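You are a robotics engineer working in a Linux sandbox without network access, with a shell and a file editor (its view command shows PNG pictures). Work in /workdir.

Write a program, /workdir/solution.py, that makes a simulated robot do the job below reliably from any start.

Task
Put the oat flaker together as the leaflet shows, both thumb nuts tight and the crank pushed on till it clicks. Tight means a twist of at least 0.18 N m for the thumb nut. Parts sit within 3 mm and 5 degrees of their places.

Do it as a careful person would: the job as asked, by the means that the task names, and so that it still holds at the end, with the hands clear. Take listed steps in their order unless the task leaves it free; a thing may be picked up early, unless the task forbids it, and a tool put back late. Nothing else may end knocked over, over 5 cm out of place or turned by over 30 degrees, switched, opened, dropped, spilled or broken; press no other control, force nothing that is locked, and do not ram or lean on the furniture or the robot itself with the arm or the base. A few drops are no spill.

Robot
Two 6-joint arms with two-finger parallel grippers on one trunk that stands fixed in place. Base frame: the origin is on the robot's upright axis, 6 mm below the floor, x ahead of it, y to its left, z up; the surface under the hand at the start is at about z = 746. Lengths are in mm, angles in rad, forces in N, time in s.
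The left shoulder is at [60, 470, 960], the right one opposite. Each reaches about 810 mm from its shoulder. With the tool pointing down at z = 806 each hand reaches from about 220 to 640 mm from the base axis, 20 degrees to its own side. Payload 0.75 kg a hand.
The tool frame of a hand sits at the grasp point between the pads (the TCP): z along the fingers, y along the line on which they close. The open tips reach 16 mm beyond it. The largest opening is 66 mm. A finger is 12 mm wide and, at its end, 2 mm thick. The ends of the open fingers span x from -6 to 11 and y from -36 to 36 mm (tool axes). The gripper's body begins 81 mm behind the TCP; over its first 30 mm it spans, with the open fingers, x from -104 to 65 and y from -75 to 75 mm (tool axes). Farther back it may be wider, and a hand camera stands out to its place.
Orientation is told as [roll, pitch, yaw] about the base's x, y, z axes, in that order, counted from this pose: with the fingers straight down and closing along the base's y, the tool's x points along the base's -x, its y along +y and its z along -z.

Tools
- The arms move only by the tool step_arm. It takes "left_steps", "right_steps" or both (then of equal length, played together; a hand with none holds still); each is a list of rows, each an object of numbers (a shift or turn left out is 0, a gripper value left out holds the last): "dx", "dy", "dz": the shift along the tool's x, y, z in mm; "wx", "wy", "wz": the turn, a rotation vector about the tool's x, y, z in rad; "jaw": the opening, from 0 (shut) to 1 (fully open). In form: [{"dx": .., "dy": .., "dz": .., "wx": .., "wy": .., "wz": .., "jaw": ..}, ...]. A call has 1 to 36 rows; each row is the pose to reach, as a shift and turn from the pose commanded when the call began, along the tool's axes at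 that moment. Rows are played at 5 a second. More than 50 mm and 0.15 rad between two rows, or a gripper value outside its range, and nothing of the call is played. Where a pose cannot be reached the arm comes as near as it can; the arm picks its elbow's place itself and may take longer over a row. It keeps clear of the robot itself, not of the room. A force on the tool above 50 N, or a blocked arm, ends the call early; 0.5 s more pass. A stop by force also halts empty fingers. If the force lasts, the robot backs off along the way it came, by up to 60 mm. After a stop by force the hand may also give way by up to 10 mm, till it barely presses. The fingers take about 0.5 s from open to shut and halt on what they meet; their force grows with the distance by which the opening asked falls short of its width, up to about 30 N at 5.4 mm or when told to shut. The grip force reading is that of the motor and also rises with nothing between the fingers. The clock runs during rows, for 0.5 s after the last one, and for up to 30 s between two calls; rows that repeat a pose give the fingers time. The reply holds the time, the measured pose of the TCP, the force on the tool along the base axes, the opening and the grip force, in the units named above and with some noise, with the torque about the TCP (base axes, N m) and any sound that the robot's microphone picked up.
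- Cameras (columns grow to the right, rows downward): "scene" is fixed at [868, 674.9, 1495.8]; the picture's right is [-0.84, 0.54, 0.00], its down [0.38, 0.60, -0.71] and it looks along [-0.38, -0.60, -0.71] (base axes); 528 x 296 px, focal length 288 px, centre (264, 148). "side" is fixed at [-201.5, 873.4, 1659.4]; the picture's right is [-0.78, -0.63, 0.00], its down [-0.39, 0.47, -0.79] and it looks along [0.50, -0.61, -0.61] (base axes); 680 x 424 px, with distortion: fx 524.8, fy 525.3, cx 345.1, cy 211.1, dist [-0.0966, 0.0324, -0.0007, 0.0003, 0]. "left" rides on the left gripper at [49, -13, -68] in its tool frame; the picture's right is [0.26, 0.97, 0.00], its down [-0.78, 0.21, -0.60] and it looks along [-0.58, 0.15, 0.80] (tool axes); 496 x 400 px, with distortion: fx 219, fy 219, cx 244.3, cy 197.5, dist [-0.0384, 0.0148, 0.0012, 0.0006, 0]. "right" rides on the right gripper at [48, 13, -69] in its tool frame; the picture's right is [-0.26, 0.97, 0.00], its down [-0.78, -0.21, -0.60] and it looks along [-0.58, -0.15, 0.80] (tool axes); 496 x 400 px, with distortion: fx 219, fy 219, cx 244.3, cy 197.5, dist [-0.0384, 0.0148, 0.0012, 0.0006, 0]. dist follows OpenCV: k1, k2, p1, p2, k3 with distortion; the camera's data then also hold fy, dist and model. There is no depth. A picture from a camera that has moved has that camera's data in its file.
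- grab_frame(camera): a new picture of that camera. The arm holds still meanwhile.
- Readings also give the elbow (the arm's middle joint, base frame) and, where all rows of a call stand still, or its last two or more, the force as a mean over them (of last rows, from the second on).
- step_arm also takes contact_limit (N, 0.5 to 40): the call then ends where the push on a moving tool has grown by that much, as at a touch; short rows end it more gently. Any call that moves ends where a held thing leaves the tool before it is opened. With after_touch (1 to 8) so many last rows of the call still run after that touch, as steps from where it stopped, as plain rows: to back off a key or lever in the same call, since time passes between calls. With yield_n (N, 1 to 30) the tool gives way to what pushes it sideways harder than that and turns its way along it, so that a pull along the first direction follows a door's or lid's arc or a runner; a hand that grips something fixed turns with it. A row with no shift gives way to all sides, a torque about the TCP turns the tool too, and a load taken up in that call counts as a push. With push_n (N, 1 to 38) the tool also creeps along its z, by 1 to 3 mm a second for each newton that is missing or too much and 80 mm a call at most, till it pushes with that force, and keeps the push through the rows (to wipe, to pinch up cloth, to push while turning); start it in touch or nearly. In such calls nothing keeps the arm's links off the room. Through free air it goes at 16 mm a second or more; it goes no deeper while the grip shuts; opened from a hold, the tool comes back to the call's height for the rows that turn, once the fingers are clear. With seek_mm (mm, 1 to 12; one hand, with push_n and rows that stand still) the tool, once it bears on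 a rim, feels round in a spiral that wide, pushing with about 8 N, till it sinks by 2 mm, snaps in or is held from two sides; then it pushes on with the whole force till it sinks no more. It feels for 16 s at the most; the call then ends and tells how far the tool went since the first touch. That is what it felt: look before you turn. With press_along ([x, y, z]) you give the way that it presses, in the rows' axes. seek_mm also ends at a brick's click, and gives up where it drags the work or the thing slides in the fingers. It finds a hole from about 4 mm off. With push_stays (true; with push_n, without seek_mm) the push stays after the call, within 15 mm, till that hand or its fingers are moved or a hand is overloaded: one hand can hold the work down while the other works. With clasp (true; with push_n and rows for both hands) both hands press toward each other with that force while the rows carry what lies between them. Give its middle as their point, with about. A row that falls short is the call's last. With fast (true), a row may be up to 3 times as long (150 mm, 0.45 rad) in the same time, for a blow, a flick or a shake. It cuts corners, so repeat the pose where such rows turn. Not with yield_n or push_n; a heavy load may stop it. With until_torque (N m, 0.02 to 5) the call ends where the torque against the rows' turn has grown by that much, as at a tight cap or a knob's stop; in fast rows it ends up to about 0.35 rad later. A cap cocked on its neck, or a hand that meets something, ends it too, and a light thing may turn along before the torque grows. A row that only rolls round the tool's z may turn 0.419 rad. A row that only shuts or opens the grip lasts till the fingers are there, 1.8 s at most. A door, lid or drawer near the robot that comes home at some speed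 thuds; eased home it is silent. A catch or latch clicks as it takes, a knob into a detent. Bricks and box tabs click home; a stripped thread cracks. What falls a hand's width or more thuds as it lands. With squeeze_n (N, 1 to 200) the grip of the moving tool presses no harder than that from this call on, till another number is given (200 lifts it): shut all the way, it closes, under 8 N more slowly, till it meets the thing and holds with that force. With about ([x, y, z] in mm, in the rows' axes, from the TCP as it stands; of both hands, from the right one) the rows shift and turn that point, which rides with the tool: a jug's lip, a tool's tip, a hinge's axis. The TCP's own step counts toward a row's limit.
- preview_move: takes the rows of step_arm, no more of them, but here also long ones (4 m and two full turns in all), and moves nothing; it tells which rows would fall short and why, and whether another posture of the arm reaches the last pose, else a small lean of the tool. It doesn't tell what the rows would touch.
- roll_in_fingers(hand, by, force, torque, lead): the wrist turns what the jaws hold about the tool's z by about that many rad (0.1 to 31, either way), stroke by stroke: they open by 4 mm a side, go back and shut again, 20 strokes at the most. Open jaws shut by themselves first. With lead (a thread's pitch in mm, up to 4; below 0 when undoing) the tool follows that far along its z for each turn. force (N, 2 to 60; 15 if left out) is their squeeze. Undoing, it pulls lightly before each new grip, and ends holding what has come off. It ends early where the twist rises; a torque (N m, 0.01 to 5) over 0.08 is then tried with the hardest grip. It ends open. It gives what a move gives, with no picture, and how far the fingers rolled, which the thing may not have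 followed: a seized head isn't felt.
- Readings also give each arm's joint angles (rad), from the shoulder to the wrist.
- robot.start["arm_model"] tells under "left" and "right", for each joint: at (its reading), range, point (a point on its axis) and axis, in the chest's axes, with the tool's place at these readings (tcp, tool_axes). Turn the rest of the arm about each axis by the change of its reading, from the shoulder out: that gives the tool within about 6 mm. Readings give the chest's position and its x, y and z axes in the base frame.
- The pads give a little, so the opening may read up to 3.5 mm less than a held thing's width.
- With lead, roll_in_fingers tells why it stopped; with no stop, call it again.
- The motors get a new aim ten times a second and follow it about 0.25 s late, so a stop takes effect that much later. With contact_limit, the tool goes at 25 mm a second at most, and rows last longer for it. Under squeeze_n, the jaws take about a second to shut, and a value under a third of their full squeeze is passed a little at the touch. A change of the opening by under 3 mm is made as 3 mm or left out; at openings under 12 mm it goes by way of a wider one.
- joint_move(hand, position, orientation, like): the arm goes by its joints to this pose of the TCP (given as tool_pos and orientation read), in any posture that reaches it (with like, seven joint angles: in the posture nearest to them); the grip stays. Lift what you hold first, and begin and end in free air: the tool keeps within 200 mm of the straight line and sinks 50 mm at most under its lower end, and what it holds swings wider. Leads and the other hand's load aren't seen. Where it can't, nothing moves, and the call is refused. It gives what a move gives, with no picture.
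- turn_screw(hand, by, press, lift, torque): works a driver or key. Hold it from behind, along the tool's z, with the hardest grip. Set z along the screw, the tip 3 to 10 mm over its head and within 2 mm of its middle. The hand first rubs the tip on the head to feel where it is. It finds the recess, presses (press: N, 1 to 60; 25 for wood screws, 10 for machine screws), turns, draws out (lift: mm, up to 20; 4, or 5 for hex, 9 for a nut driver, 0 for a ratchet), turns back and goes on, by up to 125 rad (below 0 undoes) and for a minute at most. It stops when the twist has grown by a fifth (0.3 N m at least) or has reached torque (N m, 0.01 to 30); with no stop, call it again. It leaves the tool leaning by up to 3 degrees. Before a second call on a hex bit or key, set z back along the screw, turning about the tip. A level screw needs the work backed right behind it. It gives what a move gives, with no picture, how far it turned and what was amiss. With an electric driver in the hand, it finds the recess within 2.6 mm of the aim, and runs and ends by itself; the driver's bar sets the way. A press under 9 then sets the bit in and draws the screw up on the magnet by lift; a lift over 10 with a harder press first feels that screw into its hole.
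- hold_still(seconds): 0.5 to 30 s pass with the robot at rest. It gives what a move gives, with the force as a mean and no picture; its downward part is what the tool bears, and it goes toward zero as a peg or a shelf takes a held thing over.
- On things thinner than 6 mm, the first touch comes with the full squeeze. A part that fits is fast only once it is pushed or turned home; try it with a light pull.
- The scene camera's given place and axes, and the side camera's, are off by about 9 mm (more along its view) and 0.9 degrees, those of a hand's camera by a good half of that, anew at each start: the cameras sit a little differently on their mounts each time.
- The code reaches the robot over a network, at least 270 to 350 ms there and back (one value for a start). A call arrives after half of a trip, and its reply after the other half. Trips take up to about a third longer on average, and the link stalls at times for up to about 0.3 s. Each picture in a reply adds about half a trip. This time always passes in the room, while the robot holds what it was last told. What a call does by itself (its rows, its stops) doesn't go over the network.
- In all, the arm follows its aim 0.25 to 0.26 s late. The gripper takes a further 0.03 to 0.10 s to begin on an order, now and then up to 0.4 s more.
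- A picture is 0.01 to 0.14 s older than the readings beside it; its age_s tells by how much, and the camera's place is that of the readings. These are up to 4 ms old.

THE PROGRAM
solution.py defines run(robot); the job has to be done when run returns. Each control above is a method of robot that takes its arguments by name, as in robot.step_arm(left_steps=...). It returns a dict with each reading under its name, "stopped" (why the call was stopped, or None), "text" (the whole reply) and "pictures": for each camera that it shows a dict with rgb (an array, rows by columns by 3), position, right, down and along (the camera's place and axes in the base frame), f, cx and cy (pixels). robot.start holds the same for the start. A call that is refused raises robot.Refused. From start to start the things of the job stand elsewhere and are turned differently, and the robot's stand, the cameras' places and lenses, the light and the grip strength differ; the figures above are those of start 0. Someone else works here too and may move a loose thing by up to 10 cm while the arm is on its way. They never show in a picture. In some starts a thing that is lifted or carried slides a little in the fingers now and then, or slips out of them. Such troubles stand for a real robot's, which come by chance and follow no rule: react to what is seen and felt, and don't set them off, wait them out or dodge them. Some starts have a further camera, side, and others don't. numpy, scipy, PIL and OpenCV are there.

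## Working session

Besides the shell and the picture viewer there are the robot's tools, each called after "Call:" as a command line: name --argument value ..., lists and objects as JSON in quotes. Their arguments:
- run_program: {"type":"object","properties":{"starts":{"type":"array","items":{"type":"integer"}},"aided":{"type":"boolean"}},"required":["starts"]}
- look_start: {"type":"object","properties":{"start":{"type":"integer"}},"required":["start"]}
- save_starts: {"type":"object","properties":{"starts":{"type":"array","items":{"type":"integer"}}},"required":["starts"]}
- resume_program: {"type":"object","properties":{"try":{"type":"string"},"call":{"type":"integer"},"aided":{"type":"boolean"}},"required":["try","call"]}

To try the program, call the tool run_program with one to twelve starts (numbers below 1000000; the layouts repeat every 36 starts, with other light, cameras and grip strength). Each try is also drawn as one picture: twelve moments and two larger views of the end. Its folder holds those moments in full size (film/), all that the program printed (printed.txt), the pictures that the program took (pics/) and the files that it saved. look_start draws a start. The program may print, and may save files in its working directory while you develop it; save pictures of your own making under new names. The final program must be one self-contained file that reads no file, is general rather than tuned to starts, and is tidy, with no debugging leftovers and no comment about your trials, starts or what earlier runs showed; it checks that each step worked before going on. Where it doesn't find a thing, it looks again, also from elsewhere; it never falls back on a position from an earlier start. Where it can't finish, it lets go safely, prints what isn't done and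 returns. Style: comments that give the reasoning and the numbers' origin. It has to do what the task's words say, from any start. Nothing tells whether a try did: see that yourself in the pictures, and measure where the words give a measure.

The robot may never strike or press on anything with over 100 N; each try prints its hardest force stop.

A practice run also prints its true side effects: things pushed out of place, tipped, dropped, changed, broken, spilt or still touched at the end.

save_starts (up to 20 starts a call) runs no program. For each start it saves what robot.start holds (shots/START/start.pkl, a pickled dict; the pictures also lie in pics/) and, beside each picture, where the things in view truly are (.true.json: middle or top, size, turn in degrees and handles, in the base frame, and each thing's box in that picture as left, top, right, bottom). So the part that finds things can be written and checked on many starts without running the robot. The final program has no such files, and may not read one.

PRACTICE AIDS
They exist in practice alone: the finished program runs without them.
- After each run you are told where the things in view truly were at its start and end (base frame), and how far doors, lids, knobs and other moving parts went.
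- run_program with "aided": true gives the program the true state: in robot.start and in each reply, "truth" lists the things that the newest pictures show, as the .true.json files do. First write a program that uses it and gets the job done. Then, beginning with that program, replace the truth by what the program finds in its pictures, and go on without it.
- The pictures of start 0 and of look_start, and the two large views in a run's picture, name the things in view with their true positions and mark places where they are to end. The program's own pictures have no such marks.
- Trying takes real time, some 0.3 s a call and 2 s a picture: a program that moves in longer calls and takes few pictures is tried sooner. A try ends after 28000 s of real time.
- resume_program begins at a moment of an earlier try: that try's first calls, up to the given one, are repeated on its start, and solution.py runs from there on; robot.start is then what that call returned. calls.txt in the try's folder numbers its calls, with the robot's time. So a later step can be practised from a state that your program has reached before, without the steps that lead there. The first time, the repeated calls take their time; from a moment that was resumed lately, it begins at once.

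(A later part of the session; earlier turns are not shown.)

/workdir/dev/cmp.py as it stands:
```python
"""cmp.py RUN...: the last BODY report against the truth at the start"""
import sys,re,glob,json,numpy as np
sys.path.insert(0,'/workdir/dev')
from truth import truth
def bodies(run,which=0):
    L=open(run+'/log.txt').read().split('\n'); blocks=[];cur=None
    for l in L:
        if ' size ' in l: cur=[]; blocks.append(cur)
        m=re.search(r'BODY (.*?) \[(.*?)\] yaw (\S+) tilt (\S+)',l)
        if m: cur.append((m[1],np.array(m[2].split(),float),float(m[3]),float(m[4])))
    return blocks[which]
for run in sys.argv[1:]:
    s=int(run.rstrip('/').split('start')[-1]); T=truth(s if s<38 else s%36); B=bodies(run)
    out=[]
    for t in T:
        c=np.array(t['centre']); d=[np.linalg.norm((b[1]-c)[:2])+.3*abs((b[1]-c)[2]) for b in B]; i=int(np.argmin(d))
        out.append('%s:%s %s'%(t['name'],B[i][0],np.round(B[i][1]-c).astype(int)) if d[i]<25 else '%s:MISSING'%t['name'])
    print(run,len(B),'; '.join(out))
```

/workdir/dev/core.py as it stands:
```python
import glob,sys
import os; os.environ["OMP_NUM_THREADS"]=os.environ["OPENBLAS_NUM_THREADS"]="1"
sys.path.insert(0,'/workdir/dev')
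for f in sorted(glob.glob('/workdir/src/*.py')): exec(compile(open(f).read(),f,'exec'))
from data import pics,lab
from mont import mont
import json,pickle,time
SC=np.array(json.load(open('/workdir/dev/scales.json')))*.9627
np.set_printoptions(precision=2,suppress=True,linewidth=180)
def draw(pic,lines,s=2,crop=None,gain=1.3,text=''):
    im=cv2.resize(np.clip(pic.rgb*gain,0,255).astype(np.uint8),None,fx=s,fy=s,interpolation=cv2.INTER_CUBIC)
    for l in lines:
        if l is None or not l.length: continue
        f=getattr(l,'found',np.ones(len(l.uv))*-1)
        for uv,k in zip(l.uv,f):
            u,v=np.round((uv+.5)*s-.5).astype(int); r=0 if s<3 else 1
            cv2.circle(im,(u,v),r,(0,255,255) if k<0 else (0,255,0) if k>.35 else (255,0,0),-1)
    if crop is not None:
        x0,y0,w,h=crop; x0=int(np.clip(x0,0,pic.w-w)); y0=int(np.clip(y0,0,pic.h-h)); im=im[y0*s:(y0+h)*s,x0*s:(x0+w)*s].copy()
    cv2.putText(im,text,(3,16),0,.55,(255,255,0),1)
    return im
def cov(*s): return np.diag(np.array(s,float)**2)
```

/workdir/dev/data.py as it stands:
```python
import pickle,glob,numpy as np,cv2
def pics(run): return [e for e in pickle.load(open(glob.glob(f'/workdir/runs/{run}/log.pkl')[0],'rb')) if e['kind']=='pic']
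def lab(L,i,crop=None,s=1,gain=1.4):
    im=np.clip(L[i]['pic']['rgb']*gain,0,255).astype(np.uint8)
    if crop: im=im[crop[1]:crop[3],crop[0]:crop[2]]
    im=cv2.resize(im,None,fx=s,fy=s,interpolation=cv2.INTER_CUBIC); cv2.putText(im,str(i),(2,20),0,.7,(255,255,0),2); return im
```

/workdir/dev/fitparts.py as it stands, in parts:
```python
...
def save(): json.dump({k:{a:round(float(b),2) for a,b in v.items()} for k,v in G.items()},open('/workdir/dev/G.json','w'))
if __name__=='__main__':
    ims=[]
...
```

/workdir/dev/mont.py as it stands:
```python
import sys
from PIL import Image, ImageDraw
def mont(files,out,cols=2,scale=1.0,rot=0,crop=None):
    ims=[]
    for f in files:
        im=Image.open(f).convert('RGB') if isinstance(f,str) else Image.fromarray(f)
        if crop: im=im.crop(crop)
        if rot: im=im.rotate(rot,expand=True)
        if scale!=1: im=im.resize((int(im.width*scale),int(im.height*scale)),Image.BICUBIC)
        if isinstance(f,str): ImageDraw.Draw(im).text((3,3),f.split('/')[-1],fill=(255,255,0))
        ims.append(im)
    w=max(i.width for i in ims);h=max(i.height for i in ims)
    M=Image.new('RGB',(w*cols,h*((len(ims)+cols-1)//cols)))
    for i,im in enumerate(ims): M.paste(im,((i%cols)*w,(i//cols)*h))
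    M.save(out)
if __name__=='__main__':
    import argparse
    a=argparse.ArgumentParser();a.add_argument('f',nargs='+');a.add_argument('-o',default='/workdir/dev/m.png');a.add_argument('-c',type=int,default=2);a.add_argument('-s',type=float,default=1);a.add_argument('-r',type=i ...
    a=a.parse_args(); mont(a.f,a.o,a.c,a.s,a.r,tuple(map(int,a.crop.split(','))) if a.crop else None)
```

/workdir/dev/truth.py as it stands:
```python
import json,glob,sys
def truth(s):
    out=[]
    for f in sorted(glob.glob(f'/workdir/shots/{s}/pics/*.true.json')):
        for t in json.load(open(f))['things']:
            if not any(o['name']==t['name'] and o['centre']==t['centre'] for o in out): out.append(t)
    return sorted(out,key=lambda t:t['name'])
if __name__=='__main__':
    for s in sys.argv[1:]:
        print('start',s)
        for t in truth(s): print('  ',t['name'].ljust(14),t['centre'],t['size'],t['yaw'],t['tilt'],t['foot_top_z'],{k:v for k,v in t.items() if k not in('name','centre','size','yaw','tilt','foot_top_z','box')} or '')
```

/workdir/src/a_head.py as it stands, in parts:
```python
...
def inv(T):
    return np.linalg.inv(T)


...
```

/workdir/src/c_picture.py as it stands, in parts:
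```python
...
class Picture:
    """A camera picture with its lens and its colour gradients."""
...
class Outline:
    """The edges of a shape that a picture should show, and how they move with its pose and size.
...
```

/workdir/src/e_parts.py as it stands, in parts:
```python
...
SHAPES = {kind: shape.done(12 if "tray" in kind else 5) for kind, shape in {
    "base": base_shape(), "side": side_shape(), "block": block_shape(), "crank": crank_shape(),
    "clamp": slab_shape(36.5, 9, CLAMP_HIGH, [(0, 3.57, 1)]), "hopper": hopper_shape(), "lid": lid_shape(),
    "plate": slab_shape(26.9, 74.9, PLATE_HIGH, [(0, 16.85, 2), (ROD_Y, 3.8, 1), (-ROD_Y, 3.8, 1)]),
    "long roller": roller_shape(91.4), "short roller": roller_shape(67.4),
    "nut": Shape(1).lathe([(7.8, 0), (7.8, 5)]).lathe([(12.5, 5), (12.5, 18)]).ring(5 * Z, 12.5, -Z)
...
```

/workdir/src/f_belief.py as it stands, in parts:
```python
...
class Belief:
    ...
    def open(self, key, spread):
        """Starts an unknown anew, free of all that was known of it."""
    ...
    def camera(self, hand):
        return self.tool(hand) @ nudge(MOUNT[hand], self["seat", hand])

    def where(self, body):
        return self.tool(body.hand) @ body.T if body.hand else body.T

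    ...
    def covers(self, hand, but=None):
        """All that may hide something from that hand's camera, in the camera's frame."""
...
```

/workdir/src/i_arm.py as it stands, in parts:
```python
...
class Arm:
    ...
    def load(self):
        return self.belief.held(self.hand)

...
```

Call:
run_program --starts '[0,6,20,32]'

```text
start 0: the program ran to its end; ended at 175 s after 60 calls; force stops 0; side effects: none; picture: runs/010_start0/film.png
truly, at the start (base frame, mm): flaker side middle [587.0, 387.0, 806.0], turned -81.0 degrees; bearing block middle [622.0, 467.0, 756.0], turned 112.0 degrees; bearing clamp middle [402.0, 349.0, 759.0], turned -142.0 degrees; flaker side middle [596.0, 330.0, 806.0], turned -81.0 degrees; bearing block middle [625.0, 205.0, 760.0], turned -81.0 degrees; bearing clamp middle [487.0, 240.0, 759.0], turned 84.0 degrees; flake cup middle [479.0, 360.0, 776.0], turned -81.0 degrees; top plate middle [415.0, 216.0, 758.0], turned -81.0 degrees; flaker brush middle [486.0, 296.0, 806.0], turned -81.0 degrees; short roller middle [459.0, -298.0, 772.0], turned 178.0 degrees; long roller middle [530.0, -312.0, 772.0], turned 178.0 degrees; hopper middle [659.0, -281.0, 792.0], turned -92.0 degrees; hopper lid middle [633.0, -408.0, 769.0], turned 147.0 degrees; thumb nut middle [354.0, 437.0, 755.0], turned 75.0 degrees; thumb nut middle [450.0, 458.0, 755.0], turned 7.0 degrees; crank middle [484.0, -432.0, 761.0], turned -2.0 degrees
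truly, at the end (base frame, mm): flaker side middle [587.0, 387.0, 806.0], turned -81.0 degrees; bearing block middle [622.0, 467.0, 756.0], turned 112.0 degrees; bearing clamp middle [402.0, 349.0, 759.0], turned -142.0 degrees; flaker side middle [596.0, 330.0, 806.0], turned -81.0 degrees; bearing block middle [625.0, 205.0, 760.0], turned -81.0 degrees; bearing clamp middle [487.0, 240.0, 759.0], turned 84.0 degrees; flake cup middle [479.0, 360.0, 776.0], turned -81.0 degrees; top plate middle [415.0, 216.0, 758.0], turned -81.0 degrees; flaker brush middle [486.0, 296.0, 806.0], turned -81.0 degrees; short roller middle [459.0, -298.0, 772.0], turned 178.0 degrees; long roller middle [530.0, -312.0, 772.0], turned 178.0 degrees; hopper middle [659.0, -281.0, 792.0], turned -92.0 degrees; hopper lid middle [633.0, -408.0, 769.0], turned 147.0 degrees; thumb nut middle [354.0, 437.0, 755.0], turned 75.0 degrees; thumb nut middle [450.0, 458.0, 755.0], turned 7.0 degrees; crank middle [484.0, -432.0, 761.0], turned -2.0 degrees
Not found so far: crank

start 6: the program ran to its end; ended at 45 s after 22 calls; force stops 0; side effects: none; picture: runs/010_start6/film.png
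truly, at the start (base frame, mm): flaker side middle [633.0, 248.0, 806.0], turned -98.0 degrees; bearing block middle [626.0, 128.0, 762.0], turned -98.0 degrees; bearing clamp middle [543.0, 341.0, 755.0], turned 90.0 degrees; flaker side middle [625.0, 193.0, 806.0], turned -98.0 degrees; bearing block middle [618.0, 68.0, 762.0], turned -98.0 degrees; bearing clamp middle [533.0, 142.0, 760.0], turned 68.0 degrees; flake cup middle [537.0, 255.0, 777.0], turned -4.0 degrees; top plate middle [424.0, 136.0, 759.0], turned -98.0 degrees; flaker brush middle [513.0, 191.0, 806.0], turned -98.0 degrees; short roller middle [426.0, -357.0, 773.0], turned 176.0 degrees; long roller middle [494.0, -376.0, 773.0], turned 176.0 degrees; hopper middle [606.0, -294.0, 792.0], turned -49.0 degrees; hopper lid middle [581.0, -480.0, 770.0], turned -94.0 degrees; thumb nut middle [477.0, 278.0, 761.0], turned 140.0 degrees; thumb nut middle [382.0, 349.0, 756.0], turned -104.0 degrees; crank middle [459.0, -482.0, 763.0], turned 1.0 degrees
truly, at the end (base frame, mm): flaker side middle [633.0, 248.0, 806.0], turned -98.0 degrees; bearing block middle [626.0, 128.0, 762.0], turned -98.0 degrees; bearing clamp middle [543.0, 341.0, 755.0], turned 90.0 degrees; flaker side middle [625.0, 193.0, 806.0], turned -98.0 degrees; bearing block middle [618.0, 68.0, 762.0], turned -98.0 degrees; bearing clamp middle [533.0, 142.0, 760.0], turned 68.0 degrees; flake cup middle [537.0, 255.0, 777.0], turned -4.0 degrees; top plate middle [424.0, 136.0, 759.0], turned -98.0 degrees; flaker brush middle [513.0, 191.0, 806.0], turned -98.0 degrees; short roller middle [733.0, -388.0, 773.0], turned -138.0 degrees; long roller middle [793.0, -350.0, 773.0], turned -138.0 degrees; hopper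 middle [819.0, -220.0, 792.0], turned -4.0 degrees; hopper lid middle [927.0, -277.0, 770.0], turned -1.0 degrees; thumb nut middle [477.0, 278.0, 761.0], turned 140.0 degrees; thumb nut middle [382.0, 349.0, 756.0], turned -104.0 degrees; crank middle [819.0, -281.0, 763.0], turned 93.0 degrees
Traceback (most recent call last):
  File "solution.py", line 1518, in run
    else: _run(spy)
          ~~~~^^^^^
  File "solution.py", line 1452, in run
    Job(robot).prepare()
    ~~~~~~~~~~~~~~~~~~^^
  File "solution.py", line 1488, in g
    r=f(*a,**k)
  File "solution.py", line 1446, in prepare
    self.scout.survey(self.arms[hand])
    ~~~~~~~~~~~~~~~~~^^^^^^^^^^^^^^^^^
  File "solution.py", line 1414, in survey
    self.find_tray(arm)
    ~~~~~~~~~~~~~~^^^^^
  File "solution.py", line 1383, in find_tray
    raise Trouble(f"the {kind} is not to be seen")
<run_path>.Trouble: the right tray is not to be seen

start 20: the program ran to its end; ended at 151 s after 66 calls; force stops 0; side effects: none; picture: runs/010_start20/film.png
truly, at the start (base frame, mm): flaker side middle [459.0, 475.0, 798.0], turned -77.0 degrees; bearing block middle [407.0, 527.0, 747.0], turned -89.0 degrees; bearing clamp middle [393.0, 329.0, 749.0], turned -77.0 degrees; flaker side middle [472.0, 418.0, 798.0], turned -77.0 degrees; bearing block middle [497.0, 366.0, 751.0], turned -108.0 degrees; bearing clamp middle [391.0, 267.0, 749.0], turned -91.0 degrees; flake cup middle [332.0, 450.0, 767.0], turned 11.0 degrees; top plate middle [296.0, 286.0, 749.0], turned -77.0 degrees; flaker brush middle [362.0, 374.0, 798.0], turned -77.0 degrees; short roller middle [383.0, -225.0, 763.0], turned -169.0 degrees; long roller middle [457.0, -223.0, 763.0], turned -169.0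 degrees; hopper middle [542.0, -152.0, 784.0], turned 160.0 degrees; hopper lid middle [583.0, -301.0, 760.0], turned -31.0 degrees; thumb nut middle [201.0, 477.0, 746.0], turned 89.0 degrees; thumb nut middle [392.0, 205.0, 746.0], turned 160.0 degrees; crank middle [438.0, -354.0, 752.0], turned 11.0 degrees
truly, at the end (base frame, mm): flaker side middle [459.0, 475.0, 798.0], turned -77.0 degrees; bearing block middle [407.0, 527.0, 747.0], turned -89.0 degrees; bearing clamp middle [393.0, 329.0, 749.0], turned -77.0 degrees; flaker side middle [472.0, 418.0, 798.0], turned -77.0 degrees; bearing block middle [497.0, 366.0, 751.0], turned -108.0 degrees; bearing clamp middle [391.0, 267.0, 749.0], turned -91.0 degrees; flake cup middle [332.0, 450.0, 767.0], turned 11.0 degrees; top plate middle [296.0, 286.0, 749.0], turned -77.0 degrees; flaker brush middle [362.0, 374.0, 798.0], turned -77.0 degrees; short roller middle [383.0, -225.0, 763.0], turned -169.0 degrees; long roller middle [457.0, -223.0, 763.0], turned -169.0 degrees; hopper middle [542.0, -152.0, 784.0], turned 160.0 degrees; hopper lid middle [583.0, -301.0, 760.0], turned -31.0 degrees; thumb nut middle [201.0, 477.0, 746.0], turned 89.0 degrees; thumb nut middle [392.0, 205.0, 746.0], turned 160.0 degrees; crank middle [438.0, -354.0, 752.0], turned 11.0 degrees
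Not found so far: crank
Not found so far: nut

start 32: the program ran to its end; ended at 169 s after 66 calls; force stops 0; side effects: none; picture: runs/010_start32/film.png
truly, at the start (base frame, mm): flaker side middle [547.0, 158.0, 806.0], turned -101.0 degrees; bearing block middle [533.0, 34.0, 760.0], turned -101.0 degrees; bearing clamp middle [429.0, 54.0, 758.0], turned -101.0 degrees; flaker side middle [536.0, 102.0, 806.0], turned -101.0 degrees; bearing block middle [521.0, -28.0, 760.0], turned -101.0 degrees; bearing clamp middle [417.0, -8.0, 758.0], turned -101.0 degrees; flake cup middle [435.0, 170.0, 776.0], turned -101.0 degrees; top plate middle [324.0, 55.0, 757.0], turned -101.0 degrees; flaker brush middle [419.0, 107.0, 806.0], turned -101.0 degrees; short roller middle [243.0, -418.0, 772.0], turned 166.0 degrees; long roller middle [310.0, -447.0, 772.0], turned 166.0 degrees; hopper middle [444.0, -444.0, 792.0], turned -104.0 degrees; hopper lid middle [389.0, -581.0, 769.0], turned -55.0 degrees; thumb nut middle [640.0, 234.0, 754.0], turned -102.0 degrees; thumb nut middle [312.0, 196.0, 760.0], turned -66.0 degrees; crank middle [238.0, -556.0, 761.0], turned -14.0 degrees
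truly, at the end (base frame, mm): flaker side middle [547.0, 158.0, 806.0], turned -101.0 degrees; bearing block middle [533.0, 34.0, 760.0], turned -101.0 degrees; bearing clamp middle [429.0, 54.0, 758.0], turned -101.0 degrees; flaker side middle [536.0, 102.0, 806.0], turned -101.0 degrees; bearing block middle [521.0, -28.0, 760.0], turned -101.0 degrees; bearing clamp middle [417.0, -8.0, 758.0], turned -101.0 degrees; flake cup middle [435.0, 170.0, 776.0], turned -101.0 degrees; top plate middle [324.0, 55.0, 757.0], turned -101.0 degrees; flaker brush middle [419.0, 107.0, 806.0], turned -101.0 degrees; short roller middle [243.0, -418.0, 772.0], turned 166.0 degrees; long roller middle [310.0, -447.0, 772.0], turned 166.0 degrees; hopper middle [444.0, -444.0, 792.0], turned -104.0 degrees; hopper lid middle [389.0, -581.0, 769.0], turned -55.0 degrees; thumb nut middle [640.0, 234.0, 754.0], turned -102.0 degrees; thumb nut middle [312.0, 196.0, 760.0], turned -66.0 degrees; crank middle [238.0, -556.0, 761.0], turned -14.0 degrees
Not found so far: crank
Not found so far: cup
```

View /workdir/runs/010_start6/film.png

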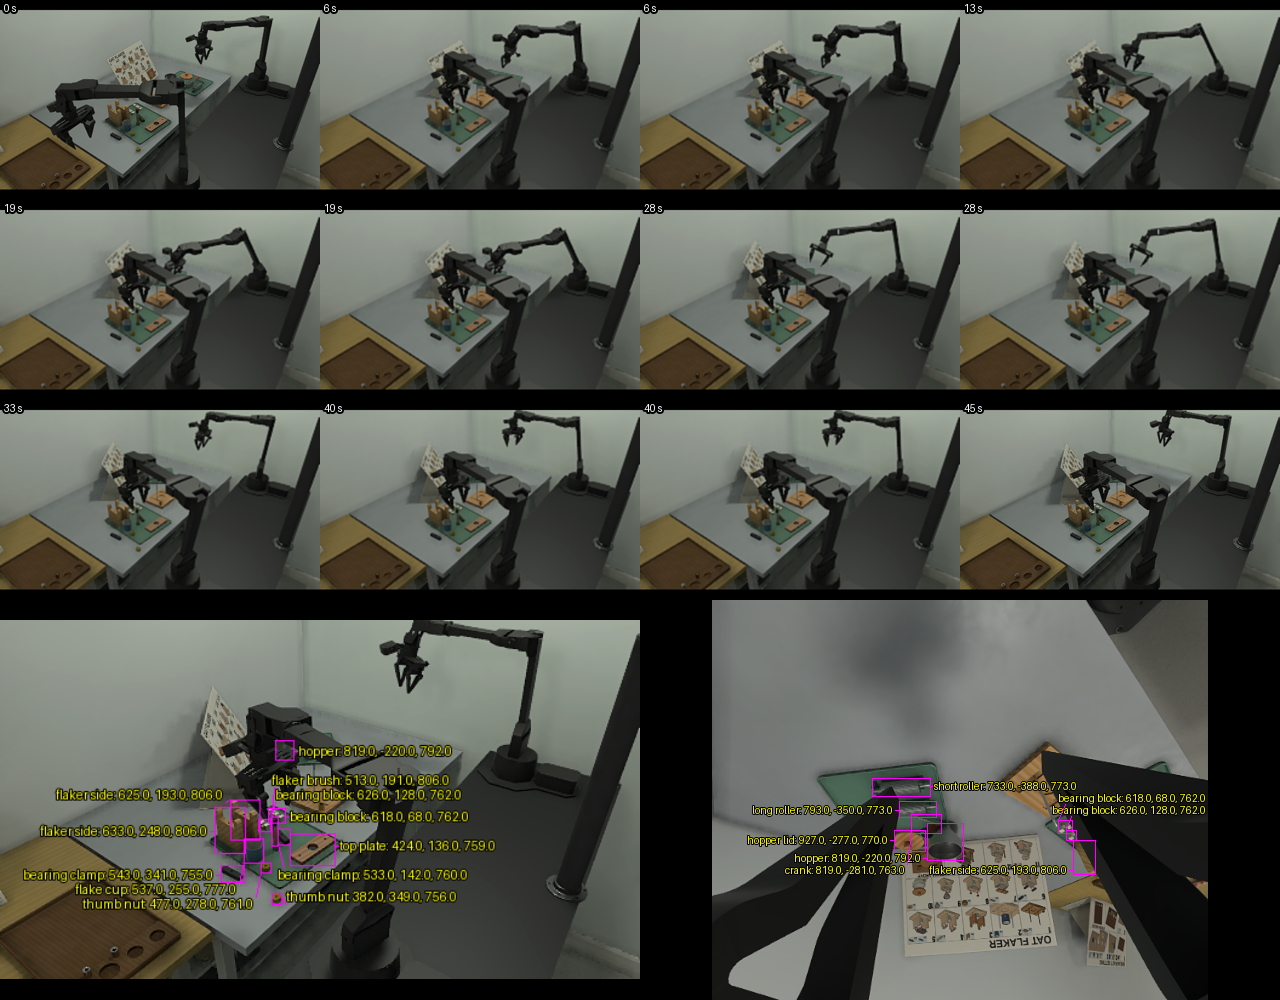

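```bash
cd /workdir && cat runs/010_start6/log.txt | cut -c1-220; cat runs/010_start6/calls.txt | cut -c1-150; ls runs/010_start6
```

```text
   3    6.4   move right v42 to [ 380.5  -80.3 1069.1] err [ 0.5 -0.3 -0.9] [-0.  -0.1 -0.1] w 66.0 F [-5.7, -10.1, -4.2]
   4    6.4 PIC 0 right
   4    6.4   find base 0.65 s0.65 p1.00 u1.2 [ 555 -100  757] ; 0.65 s0.65 p1.00 u4.5 [553 -99 760] ; 0.65 s0.65 p1.00 u2.9 [ 559 -100  752]
   5    9.9   move right v42 to [ 502.2 -155.5  946.2] err [-0.1  0.1 -2.9] [0.  0.3 0.2] w 66.0 F [0.5, 2.9, 3.7]
   6    9.9 PIC 1 right
   6    9.9   match base share 0.74 len 1897 seen 0.87 sur 0.9 [-5.66  0.99  7.95] [0.08 0.07 0.13]
   7   13.5   move right v42 to [ 540.9 -182.8  956.9] err [ 1.3 -0.4  0.8] [ 0.1 -0.   0.2] w 66.0 F [1.9, 1.5, 5.5]
   8   13.5 PIC 2 right
   8   13.5   match base share 0.74 len 1685 seen 0.81 sur 1.2 [-0.89 -0.99  0.49] [-0.07 -0.13 -0.04]
   9   18.3   move right v42 to [ 481.  -100.8  957.1] err [-0.8 -0.5 -0.4] [ 0.1  0.2 -0. ] w 66.0 F [1.9, 1.3, 4.2]
  10   18.3 PIC 3 right
  10   18.3   match base share 0.75 len 1838 seen 0.85 sur 1.0 [-0.86  0.02  0.2 ] [0.02 0.18 0.11]
  11   21.6   move right v42 to [ 525.5 -124.   974.2] err [-1.2  1.5  1.9] [ 0.3 -0.2  0.1] w 66.0 F [-15.3, -11.5, -4.2]
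  12   21.6 PIC 4 right
  12   21.6   match base share 0.76 len 1535 seen 0.86 sur 0.9 [-0.62 -0.57  0.13] [0.04 0.1  0.04]
  13   28.1   move right v42 to [ 500.9 -194.9  995.4] err [-1.4  0.7 -0. ] [-0.1  0.2  0.1] w 66.0 F [10.7, 6.9, 1.5]
  14   28.1 PIC 5 right
  14   28.1   match base share 0.74 len 1457 seen 0.86 sur 0.5 [0.39 0.02 0.19] [ 0.02 -0.08 -0.04]
  15   33.3   move right v42 to [ 429.9 -381.  1061.1] err [ 0.3  0.2 -0.4] [-0.1  0.4  0.2] w 66.0 F [8.5, 2.7, 2.3]
  16   33.3 PIC 6 right
  16   33.3   match base share 0.70 len 1407 seen 0.75 sur 1.4 [ 1.61 -1.65 -0.83] [-0.15 -0.05 -0.04]
  17   36.3   move right v42 to [ 371.7 -374.7 1062.3] err [-0.5  0.6  0.8] [-0.  -0.   0.2] w 66.0 F [6.9, 2.2, 2.6]
  18   36.3 PIC 7 right
  18   36.3   match base share 0.66 len 552 seen 0.52 sur 0.6 [ 0.24 -0.42 -0.47] [-0.02 -0.   -0.  ]
  19   40.0   move right v42 to [ 502.2 -391.3 1062.7] err [ 2.6 -0.8  1.4] [-0.  -0.3 -0. ] w 66.0 F [-10.3, -1.6, -5.1]
  20   40.0 PIC 8 right
  21   44.2   move right v42 to [ 454.2 -452.3 1060.6] err [-0.5  0.7 -0.6] [-0.2  0.1  0.2] w 66.0 F [10.3, 0.6, 3.9]
  22   44.2 PIC 9 right
  22   44.2   match base share 0.64 len 490 seen 0.51 sur 1.1 [ 0.35 -0.87 -0.95] [-0.04  0.01 -0.01]
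  22   44.2 Traceback (most recent call last):
  File "solution.py", line 1518, in run
    else: _run(spy)
          ~~~~^^^^^
  File "solution.py", line 1452, in run
    Job(robot).prepare()
    ~~~~~~~~~~~~~~~~~~^^
  File "solution.py", line 1488, in g
    r=f(*a,**k)
  File "solution.py", line 1446, in prepare
    self.scout.survey(self.arms[hand])
    ~~~~~~~~~~~~~~~~~^^^^^^^^^^^^^^^^^
  File "solution.py", line 1414, in survey
    self.find_tray(arm)
    ~~~~~~~~~~~~~~^^^^^
  File "solution.py", line 1383, in find_tray
    raise Trouble(f"the {kind} is not to be seen")
<run_path>.Trouble: the right tray is not to be seen

  22   44.2 size 0.93
  22   44.2 left zero [0. 0. 0. 0. 0. 0.] give [0. 0. 0. 0. 0. 0.] seat [0. 0. 0. 0. 0. 0.] learnt [0. 0. 0. 0. 0. 0. 0. 0. 0. 0. 0. 0.]
  22   44.2 right zero [  1.87  -0.34   9.71 -26.49  11.3  -16.81] give [ 0.   -0.06  0.28  0.47  0.47  0.  ] seat [ 6.15 -4.12  4.11 -2.18  1.58  1.7 ] learnt [-1. -2. -2. -1. -1.  2. -1. -1.  3. -1. -0.  0.]
  22   44.2 BODY base [ 553.8 -113.6  823.6] yaw -2 tilt 0.0 
  22   44.2 CHECKPOINT end cpu 2
1 1.9 s joint_move
2 3.3 s joint_move
3 6.4 s step_arm
4 6.8 s grab_frame
5 9.9 s step_arm
6 10.3 s grab_frame
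7 13.5 s step_arm
8 13.8 s grab_frame
9 18.3 s step_arm
10 18.7 s grab_frame
11 21.6 s step_arm
12 22.0 s grab_frame
13 28.1 s step_arm
14 28.5 s grab_frame
15 33.3 s step_arm
16 33.7 s grab_frame
17 36.3 s step_arm
18 36.6 s grab_frame
19 40.0 s step_arm
20 40.3 s grab_frame
21 44.2 s step_arm
22 44.5 s grab_frame
calls.txt
cp
film
film.png
log.txt
pics
printed.txt
shots
solution.py
```

```bash
cd /workdir && ls runs/010_start6/pics | head -30 && python dev/mont.py $(ls runs/010_start6/pics/*right.png | head -9) -c 3 -s 0.8 -r 180; python dev/cmp.py runs/010_start0 runs/010_start20 runs/010_start32
```

```text
000_left.json
000_left.png
000_right.json
000_right.png
000_scene.json
000_scene.png
000_side.json
000_side.png
005_right.json
005_right.png
007_right.json
007_right.png
010_right.json
010_right.png
012_right.json
012_right.png
015_right.json
015_right.png
018_right.json
018_right.png
021_right.json
021_right.png
023_right.json
023_right.png
026_right.json
026_right.png
028_right.json
028_right.png
runs/010_start0 18 bearing block:block [-2  1  6]; bearing block:block [-2  1  9]; bearing clamp:clamp [0 0 7]; bearing clamp:clamp [0 0 6]; crank:MISSING; flake cup:cup [-4  1 13]; flaker brush:brush [-1  1  6]; flaker side:side [-1  1  5]; flaker side:side [-1  2  6]; hopper:hopper [1 6 6]; hopper lid:lid [4 6 2]; long roller:long roller [3 5 4]; short roller:short roller [4 5 6]; thumb nut:nut [0 0 6]; thumb nut:nut [-1  0  6]; top plate:plate [0 0 8]
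runs/010_start20 17 bearing block:block [ 3 -2  5]; bearing block:block [ 2 -4  7]; bearing clamp:clamp [ 1 -3  8]; bearing clamp:clamp [ 1 -2  8]; crank:MISSING; flake cup:cup [ 2 -2  7]; flaker brush:MISSING; flaker side:side [ 3 -3  5]; flaker side:side [ 3 -3  6]; hopper:hopper [-2 -2  7]; hopper lid:lid [ 1 -2  2]; long roller:long roller [-1 -1  5]; short roller:short roller [-1 -2  7]; thumb nut:MISSING; thumb nut:nut [ 1 -2  7]; top plate:plate [ 1 -2  8]
runs/010_start32 17 bearing block:block [-4  3  7]; bearing block:block [-4  4  8]; bearing clamp:clamp [-4  2  7]; bearing clamp:clamp [-4  3  7]; crank:MISSING; flake cup:MISSING; flaker brush:brush [-4  2  6]; flaker side:side [-5  4  6]; flaker side:side [-5  3  6]; hopper:hopper [1 6 7]; hopper lid:lid [3 5 3]; long roller:short roller [1 2 7]; short roller:long roller [10 13  9]; thumb nut:nut [-6  3  7]; thumb nut:nut [-4  1  6]; top plate:plate [-3  1  8]
```

View /workdir/dev/m.png

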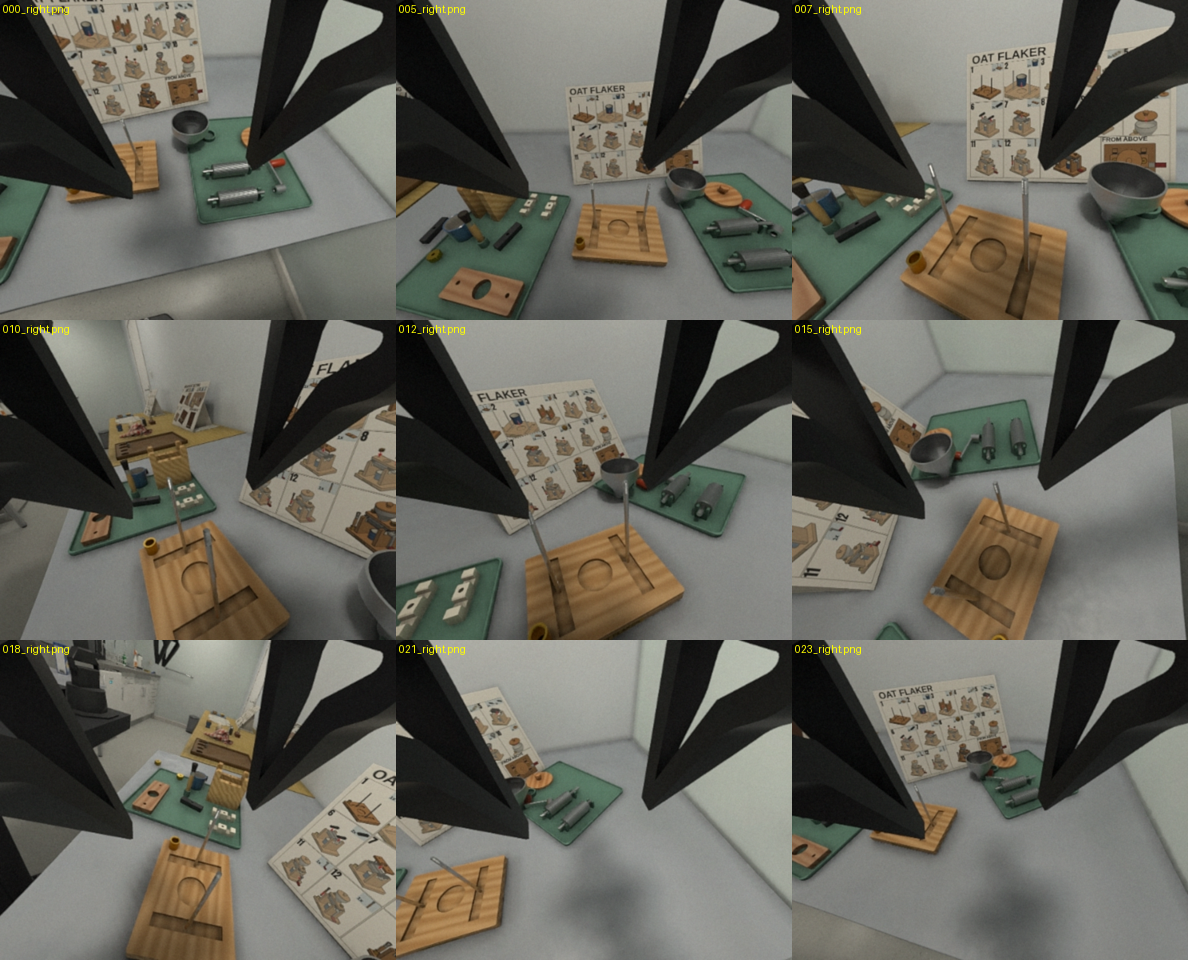

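```bash
cd /workdir && grep -v "move\|match" runs/010_start32/log.txt | cut -c1-200 | sed -n 8,90p
```

```text
  16   34.2 PIC 6 right
  16   34.2   find right tray 0.59 s0.73 p0.67 u2.7 [ 345 -486  744] ; 0.49 s0.60 p0.71 u7.3 [ 349 -489  742]
  18   37.2 PIC 7 right
  18   37.2   find lid 0.70 s0.70 p1.00 u3.1 [ 387 -577  757] ; 0.20 s0.31 p0.91 u1.5 [ 637 -386  761]
  18   37.2   find hopper 0.62 s0.69 p0.68 u0.8 [ 437 -441  764]
  18   37.2   find long roller 0.54 s0.54 p0.85 u1.6 [ 249 -417  783] ; 0.53 s0.53 p0.96 u1.4 [ 243 -415  782] ; 0.42 s0.42 p0.93 u2.9 [ 313 -436  792]
  18   37.2   find short roller 0.45 s0.45 p0.89 u4.2 [ 312 -438  796] ; 0.33 s0.33 p0.92 u0.6 [ 313 -434  784] ; 0.33 s0.33 p0.80 u3.3 [ 308 -456  794]
  18   37.2   find crank 0.35 s0.49 p0.80 u3.5 [ 328 -623  777] ; 0.17 s0.48 p0.93 u1.8 [ 597 -351  770]
  20   49.8 PIC 8 right
  20   49.8   find short roller 0.33 s0.33 p0.98 u1.1 [ 606 -451  783] ; 0.33 s0.33 p0.95 u2.9 [ 612 -452  779] ; 0.31 s0.31 p0.95 u1.8 [ 610 -448  780]
  22   55.5 PIC 9 right
  22   55.5   find short roller 0.40 s0.42 p0.56 u1.8 [ 317 -457  786] ; 0.32 s0.52 p0.84 u2.4 [ 314 -434  782] ; 0.31 s0.51 p0.84 u2.7 [ 314 -434  783]
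  22   55.5   find crank 0.39 s0.39 p0.15 u3.0 [ 269 -581  776]
  24   61.1 PIC 10 right
  24   61.1   find short roller 0.43 s0.43 p0.96 u1.7 [ 314 -432  782] ; 0.37 s0.37 p0.70 u1.8 [ 584 -328  779] ; 0.33 s0.33 p0.76 u1.5 [ 587 -300  781]
  26   67.2 PIC 11 right
  26   67.2   find short roller 0.35 s0.35 p0.95 u2.0 [ 603 -441  783] ; 0.32 s0.32 p0.96 u2.9 [ 610 -438  779] ; 0.32 s0.36 p0.93 u2.1 [ 626 -434  782]
  26   67.2   find crank 0.31 s0.31 p0.35 u1.9 [ 580 -402  771]
  28   72.8 PIC 12 right
  28   72.8   find short roller 0.46 s0.46 p0.92 u1.4 [ 310 -436  788] ; 0.36 s0.36 p0.80 u1.2 [ 307 -453  785] ; 0.36 s0.36 p0.68 u2.6 [ 584 -330  778]
  30   80.0 PIC 13 right
  30   80.0   find short roller 0.35 s0.35 p0.96 u1.8 [ 600 -454  780] ; 0.33 s0.33 p0.89 u2.3 [ 655 -287  781]
  32   86.0 PIC 14 right
  32   86.0   find short roller 0.40 s0.40 p0.93 u2.8 [ 314 -433  779] ; 0.40 s0.40 p0.92 u2.3 [ 314 -433  779] ; 0.38 s0.38 p0.93 u3.1 [ 314 -433  779]
  34   92.3 PIC 15 right
  34   92.3   find short roller 0.53 s0.55 p0.94 u2.2 [ 311 -447  781] ; 0.51 s0.66 p0.98 u1.7 [ 315 -433  781] ; 0.24 s0.30 p0.91 u1.0 [ 320 -434  783]
  34   92.3   find crank 0.40 s0.47 p0.22 u4.1 [ 271 -573  771] ; 0.21 s0.38 p0.71 u2.1 [ 283 -565  777]
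  37  103.1 PIC 16 left
  39  106.4 PIC 17 left
  41  110.6 PIC 18 left
  43  114.7 PIC 19 left
  45  121.1 PIC 20 left
  47  126.8 PIC 21 left
  47  126.8   find left tray 0.55 s0.55 p0.34 u5.0 [511  70 749] ; 0.55 s0.80 p0.68 u5.1 [436  84 749] ; 0.55 s0.81 p0.68 u3.1 [436  84 749]
  49  129.9 PIC 22 left
  49  129.9   find side 0.65 s0.66 p0.96 u3.7 [533 105 755] ; 0.64 s0.64 p0.91 u2.4 [526 104 760] ; 0.62 s0.62 p0.89 u1.7 [523 104 761]
  49  129.9   find side 0.61 s0.64 p1.00 u2.6 [538 160 758] ; 0.60 s0.62 p0.98 u1.8 [536 160 759]
  49  129.9   find cup 0.58 s0.58 p0.01 u2.1 [426 169 760]
  49  129.9   find brush 0.64 s0.64 p0.43 u1.0 [414 108 761] ; 0.35 s0.35 p0.98 u0.4 [331 102 759]
  49  129.9   find clamp 0.69 s0.83 p0.98 u1.4 [411  -3 762] ; 0.68 s0.83 p0.95 u2.1 [411  -3 762] ; 0.65 s0.84 p0.99 u1.8 [421  57 763]
  49  129.9   find clamp 0.65 s0.84 p0.99 u1.8 [421  57 763] ; 0.65 s0.84 p1.00 u2.1 [421  57 763] ; 0.62 s0.81 p1.00 u1.1 [422  57 762]
  49  129.9   find block 0.65 s0.67 p1.00 u1.3 [523  38 763] ; 0.62 s0.65 p0.99 u1.6 [522  38 764] ; 0.48 s0.48 p1.00 u1.3 [547  33 762]
  49  129.9   find block 0.32 s0.55 p0.98 u1.9 [512 -23 763] ; 0.32 s0.59 p0.98 u1.7 [513 -23 763]
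  51  137.0 PIC 23 left
  51  137.0   find block 0.69 s0.73 p0.99 u1.9 [513 -23 762] ; 0.62 s0.67 p0.99 u1.2 [512 -23 763]
  51  137.0   find nut 0.73 s0.73 p0.98 u0.5 [624 232 759] ; 0.70 s0.70 p1.00 u1.4 [627 234 756]
  51  137.0   find nut 0.69 s0.69 p0.96 u1.3 [622 231 761]
  53  141.4 PIC 24 left
  53  141.4   find nut 0.76 s0.81 p1.00 u2.1 [630 236 756]
  55  145.5 PIC 25 left
  55  145.5   find nut 0.73 s0.73 p0.99 u1.5 [621 231 762] ; 0.73 s0.73 p0.99 u2.9 [618 229 765]
  57  148.8 PIC 26 left
  57  148.8   find nut 0.86 s0.86 p0.98 u1.3 [627 234 759] ; 0.85 s0.85 p1.00 u2.0 [630 234 757]
  59  152.5 PIC 27 left
  59  152.5   find plate 0.84 s0.84 p0.88 u4.0 [320  55 756] ; 0.83 s0.83 p0.88 u2.2 [320  55 756] ; 0.83 s0.83 p0.88 u1.3 [320  55 757]
  59  152.5   find nut 0.76 s0.76 p1.00 u1.3 [308 196 756]
  61  156.3 PIC 28 left
  63  159.9 PIC 29 left
  63  159.9   find cup 0.25 s0.54 p0.35 u0.9 [427 168 765]
  65  164.7 PIC 30 left
  66  169.3 size 0.95
  66  169.3 left zero [ 13.15 -14.08  -2.54 -19.51  37.11  27.3 ] give [ 0.    0.32  0.65 -2.64 -0.54  0.  ] seat [ 0.52 -0.32  3.31  7.87  0.5   0.98] learnt [-2.  1.  4.  2. -1. -0.  1. -1. -2. -1. 
  66  169.3 right zero [  5.63  -8.69  -8.82  22.35   7.97 -16.26] give [ 0.    0.3  -0.78 -2.66 -3.4   0.  ] seat [-2.88 -3.87 -1.39 -5.53 -6.05  6.12] learnt [-4. -1.  2.  2. -1.  2.  2. -3.  3. -1.
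  66  169.3 BODY base [ 428.3 -183.3  835.7] yaw -10 tilt 0.1 
  66  169.3 BODY right tray [ 346.  -483.7  761.6] yaw -14 tilt 0.4 
  66  169.3 BODY lid [ 392.3 -575.7  771.7] yaw 1 tilt 0.1 
  66  169.3 BODY hopper [ 444.9 -438.   799.4] yaw -14 tilt 0.9 
  66  169.3 BODY long roller [ 253.5 -404.7  781.4] yaw 166 tilt 0.2 
  66  169.3 BODY short roller [ 311.3 -445.   779.1] yaw 167 tilt 0.3 
  66  169.3 BODY left tray [511.9  72.9 771.9] yaw -11 tilt 0.0 
  66  169.3 BODY side [531.3 105.1 812.4] yaw 169 tilt 0.3 
  66  169.3 BODY side [542.2 161.7 812. ] yaw -10 tilt 0.6 
  66  169.3 BODY brush [414.9 109.  812.1] yaw -2 tilt 0.3 
  66  169.3 BODY clamp [413.5  -4.9 765.4] yaw 169 tilt 0.6 
  66  169.3 BODY clamp [424.9  56.4 765.3] yaw -11 tilt 0.5 
  66  169.3 BODY block [528.7  37.  767.3] yaw 170 tilt 0.7 
  66  169.3 BODY block [517.  -24.2 767.7] yaw -10 tilt 0.9 
  66  169.3 BODY nut [633.9 237.  761.2] yaw 0 tilt 3.3 
  66  169.3 BODY plate [320.9  56.3 764.5] yaw 169 tilt 0.8 
  66  169.3 BODY nut [307.7 196.9 765.8] yaw 4 tilt 8.6 
  66  169.3 CHECKPOINT prepared cpu 44
  66  169.3 size 0.95
  66  169.3 left zero [ 13.15 -14.08  -2.54 -19.51  37.11  27.3 ] give [ 0.    0.32  0.65 -2.64 -0.54  0.  ] seat [ 0.52 -0.32  3.31  7.87  0.5   0.98] learnt [-2.  1.  4.  2. -1. -0.  1. -1. -2. -1. 
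```

```bash
cd /workdir && cat > dev/sh.py <<'EOF'
"""sh.py RUN n,n,.. [scale cols crop]: pictures with the belief (as it was when taken, or of the end with END=1) drawn in"""
import sys,os
sys.path.insert(0,'/workdir/dev')
import core; from core import *
import io
NS=vars(core)
class U(pickle.Unpickler):
    def persistent_load(s,p): return NS[p[1]] if p[0]=='c' else SHAPES[p[1]] if p[0]=='s' else None
def loads(b): return U(io.BytesIO(b)).load()
def rdir(run): return run if '/' in run else '/workdir/runs/'+run
def shot(run,n):
    d=pickle.load(open('%s/shots/%03d.pkl'%(rdir(run),n),'rb')); return Picture(d['raw']),d['hand'],loads(d['job'])
def endjob(run,i=-1): return loads(pickle.load(open(sorted(glob.glob(rdir(run)+'/cp/*.pkl'))[i],'rb'))['job'])
def lines(B,hand,pic):
    back=inv(B.camera(hand)); return [Outline(pic,b.shape,back@B.where(b),B.size,B.covers(hand,b)) for b in B.bodies]
def flip(im,text):
    im=np.ascontiguousarray(im[::-1,::-1]); cv2.putText(im,text,(3,16),0,.55,(255,255,0),1); return im
if __name__=='__main__':
    run=sys.argv[1]; s=float(sys.argv[3]) if len(sys.argv)>3 else 1; cols=int(sys.argv[4]) if len(sys.argv)>4 else 3
    crop=tuple(map(int,sys.argv[5].split(','))) if len(sys.argv)>5 else None; ims=[]
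    for n in map(int,sys.argv[2].split(',')):
        pic,hand,job=shot(run,n)
        im=draw(pic,[] if os.environ.get('RAW') else lines(job.belief,hand,pic),int(math.ceil(s)),crop)
        if s!=math.ceil(s): im=cv2.resize(im,None,fx=s/math.ceil(s),fy=s/math.ceil(s),interpolation=cv2.INTER_AREA)
        ims.append(flip(im,'%d %s'%(n,hand)))
    mont(ims,'/workdir/dev/m.png',cols)
EOF
python dev/sh.py 010_start32 7,8,9,10 1.3 2
```

```text
(no output)
```

View /workdir/dev/m.png

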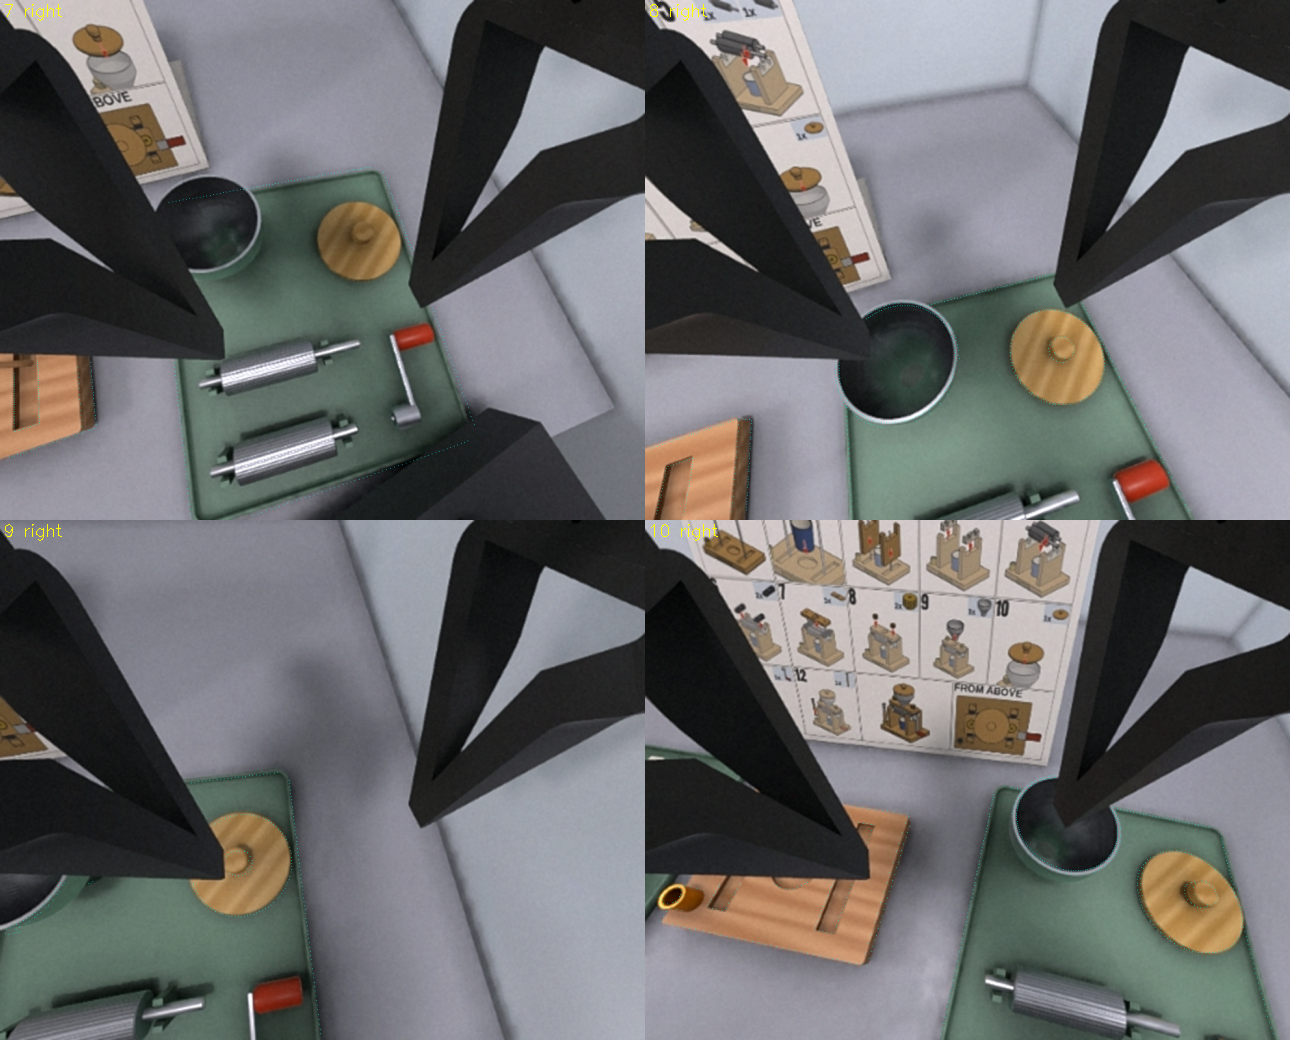

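```bash
cd /workdir && grep -v "move\|match" runs/010_start20/log.txt | cut -c1-200 | sed -n '/left tray 0/,/size/p'; python dev/sh.py 010_start32 22,27 1.3 2 && cp dev/m.png dev/m1.png && python dev/sh.py 010_start20 23,27 1.3 2 && python dev/mont.py dev/m1.png dev/m.png -c 1
```

```text
  47  107.5   find left tray 0.50 s0.62 p0.72 u2.6 [394 355 739] ; 0.38 s0.47 p0.69 u5.5 [393 361 743] ; 0.34 s0.34 p0.46 u4.6 [427 364 742]
  49  110.3 PIC 22 left
  49  110.3   find side 0.63 s0.63 p1.00 u1.9 [459 465 748] ; 0.62 s0.62 p1.00 u4.0 [474 412 748] ; 0.61 s0.61 p1.00 u1.5 [472 410 749]
  49  110.3   find side 0.64 s0.65 p1.00 u3.2 [475 412 747] ; 0.61 s0.61 p1.00 u1.5 [472 410 749] ; 0.61 s0.61 p1.00 u3.9 [474 411 748]
  49  110.3   find plate 0.92 s0.92 p0.86 u2.4 [298 283 749] ; 0.92 s0.92 p0.86 u1.4 [298 283 749] ; 0.92 s0.92 p0.86 u2.4 [298 283 749]
  49  110.3   find cup 0.47 s0.56 p0.05 u1.1 [334 442 751]
  49  110.3   find brush 0.78 s0.78 p0.99 u3.1 [205 467 746] ; 0.68 s0.68 p0.34 u1.1 [363 368 750] ; 0.48 s0.48 p0.29 u1.7 [346 356 752]
  49  110.3   find clamp 0.59 s0.79 p0.80 u1.0 [393 324 752] ; 0.33 s0.33 p0.71 u2.2 [391 328 754]
  49  110.3   find clamp 0.27 s0.76 p0.71 u2.2 [392 264 753] ; 0.25 s0.75 p0.62 u0.6 [392 263 753] ; 0.20 s0.35 p0.84 u1.0 [423 400 754]
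  49  110.3   find block 0.54 s0.57 p0.98 u2.1 [495 359 753] ; 0.54 s0.56 p0.98 u1.1 [496 359 752]
  49  110.3   find nut 0.70 s0.70 p1.00 u1.3 [393 204 746]
  49  110.3   find nut 0.28 s0.33 p0.12 u1.0 [650 246 748]
  51  118.8 PIC 23 left
  51  118.8   find cup 0.76 s0.76 p0.07 u1.2 [336 444 751]
  51  118.8   find clamp 0.50 s0.56 p0.39 u2.6 [494 164 751] ; 0.46 s0.67 p0.42 u2.7 [479 161 751]
  53  123.0 PIC 24 left
  53  123.0   find cup 0.75 s0.76 p0.02 u3.2 [337 454 753]
  53  123.0   find clamp 0.69 s0.69 p0.00 u2.1 [412 524 746] ; 0.67 s0.67 p0.01 u2.0 [412 524 746]
  53  123.0   find block 0.68 s0.68 p1.00 u4.2 [411 525 744] ; 0.65 s0.65 p1.00 u3.5 [411 524 745] ; 0.61 s0.61 p1.00 u2.9 [412 525 744]
  55  127.9 PIC 25 left
  55  127.9   find cup 0.21 s0.71 p0.19 u0.7 [337 441 753]
  55  127.9   find clamp 0.61 s0.70 p0.91 u1.3 [393 264 750] ; 0.61 s0.70 p0.88 u1.2 [393 264 751] ; 0.35 s0.35 p0.70 u2.8 [360 413 756]
  55  127.9   find nut 0.82 s0.82 p1.00 u1.6 [394 201 747]
  57  131.8 PIC 26 left
  59  135.4 PIC 27 left
  59  135.4   find cup 0.48 s0.48 p0.02 u1.5 [333 447 752]
  59  135.4   find nut 0.72 s0.76 p1.00 u0.9 [205 474 747] ; 0.32 s0.32 p0.16 u2.0 [651 236 749] ; 0.27 s0.36 p0.08 u1.7 [363 373 755]
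  61  139.3 PIC 28 left
  63  143.3 PIC 29 left
  63  143.3   find cup 0.43 s0.43 p0.39 u0.8 [329 441 754] ; 0.43 s0.43 p0.36 u2.1 [332 446 750]
  63  143.3   find nut 0.35 s0.45 p0.09 u0.7 [361 367 755]
  65  146.6 PIC 30 left
  65  146.6   find cup 0.57 s0.57 p0.11 u1.9 [334 448 750]
  65  146.6   find nut 0.64 s0.74 p1.00 u1.0 [209 470 751]
  66  150.7 size 0.97
```

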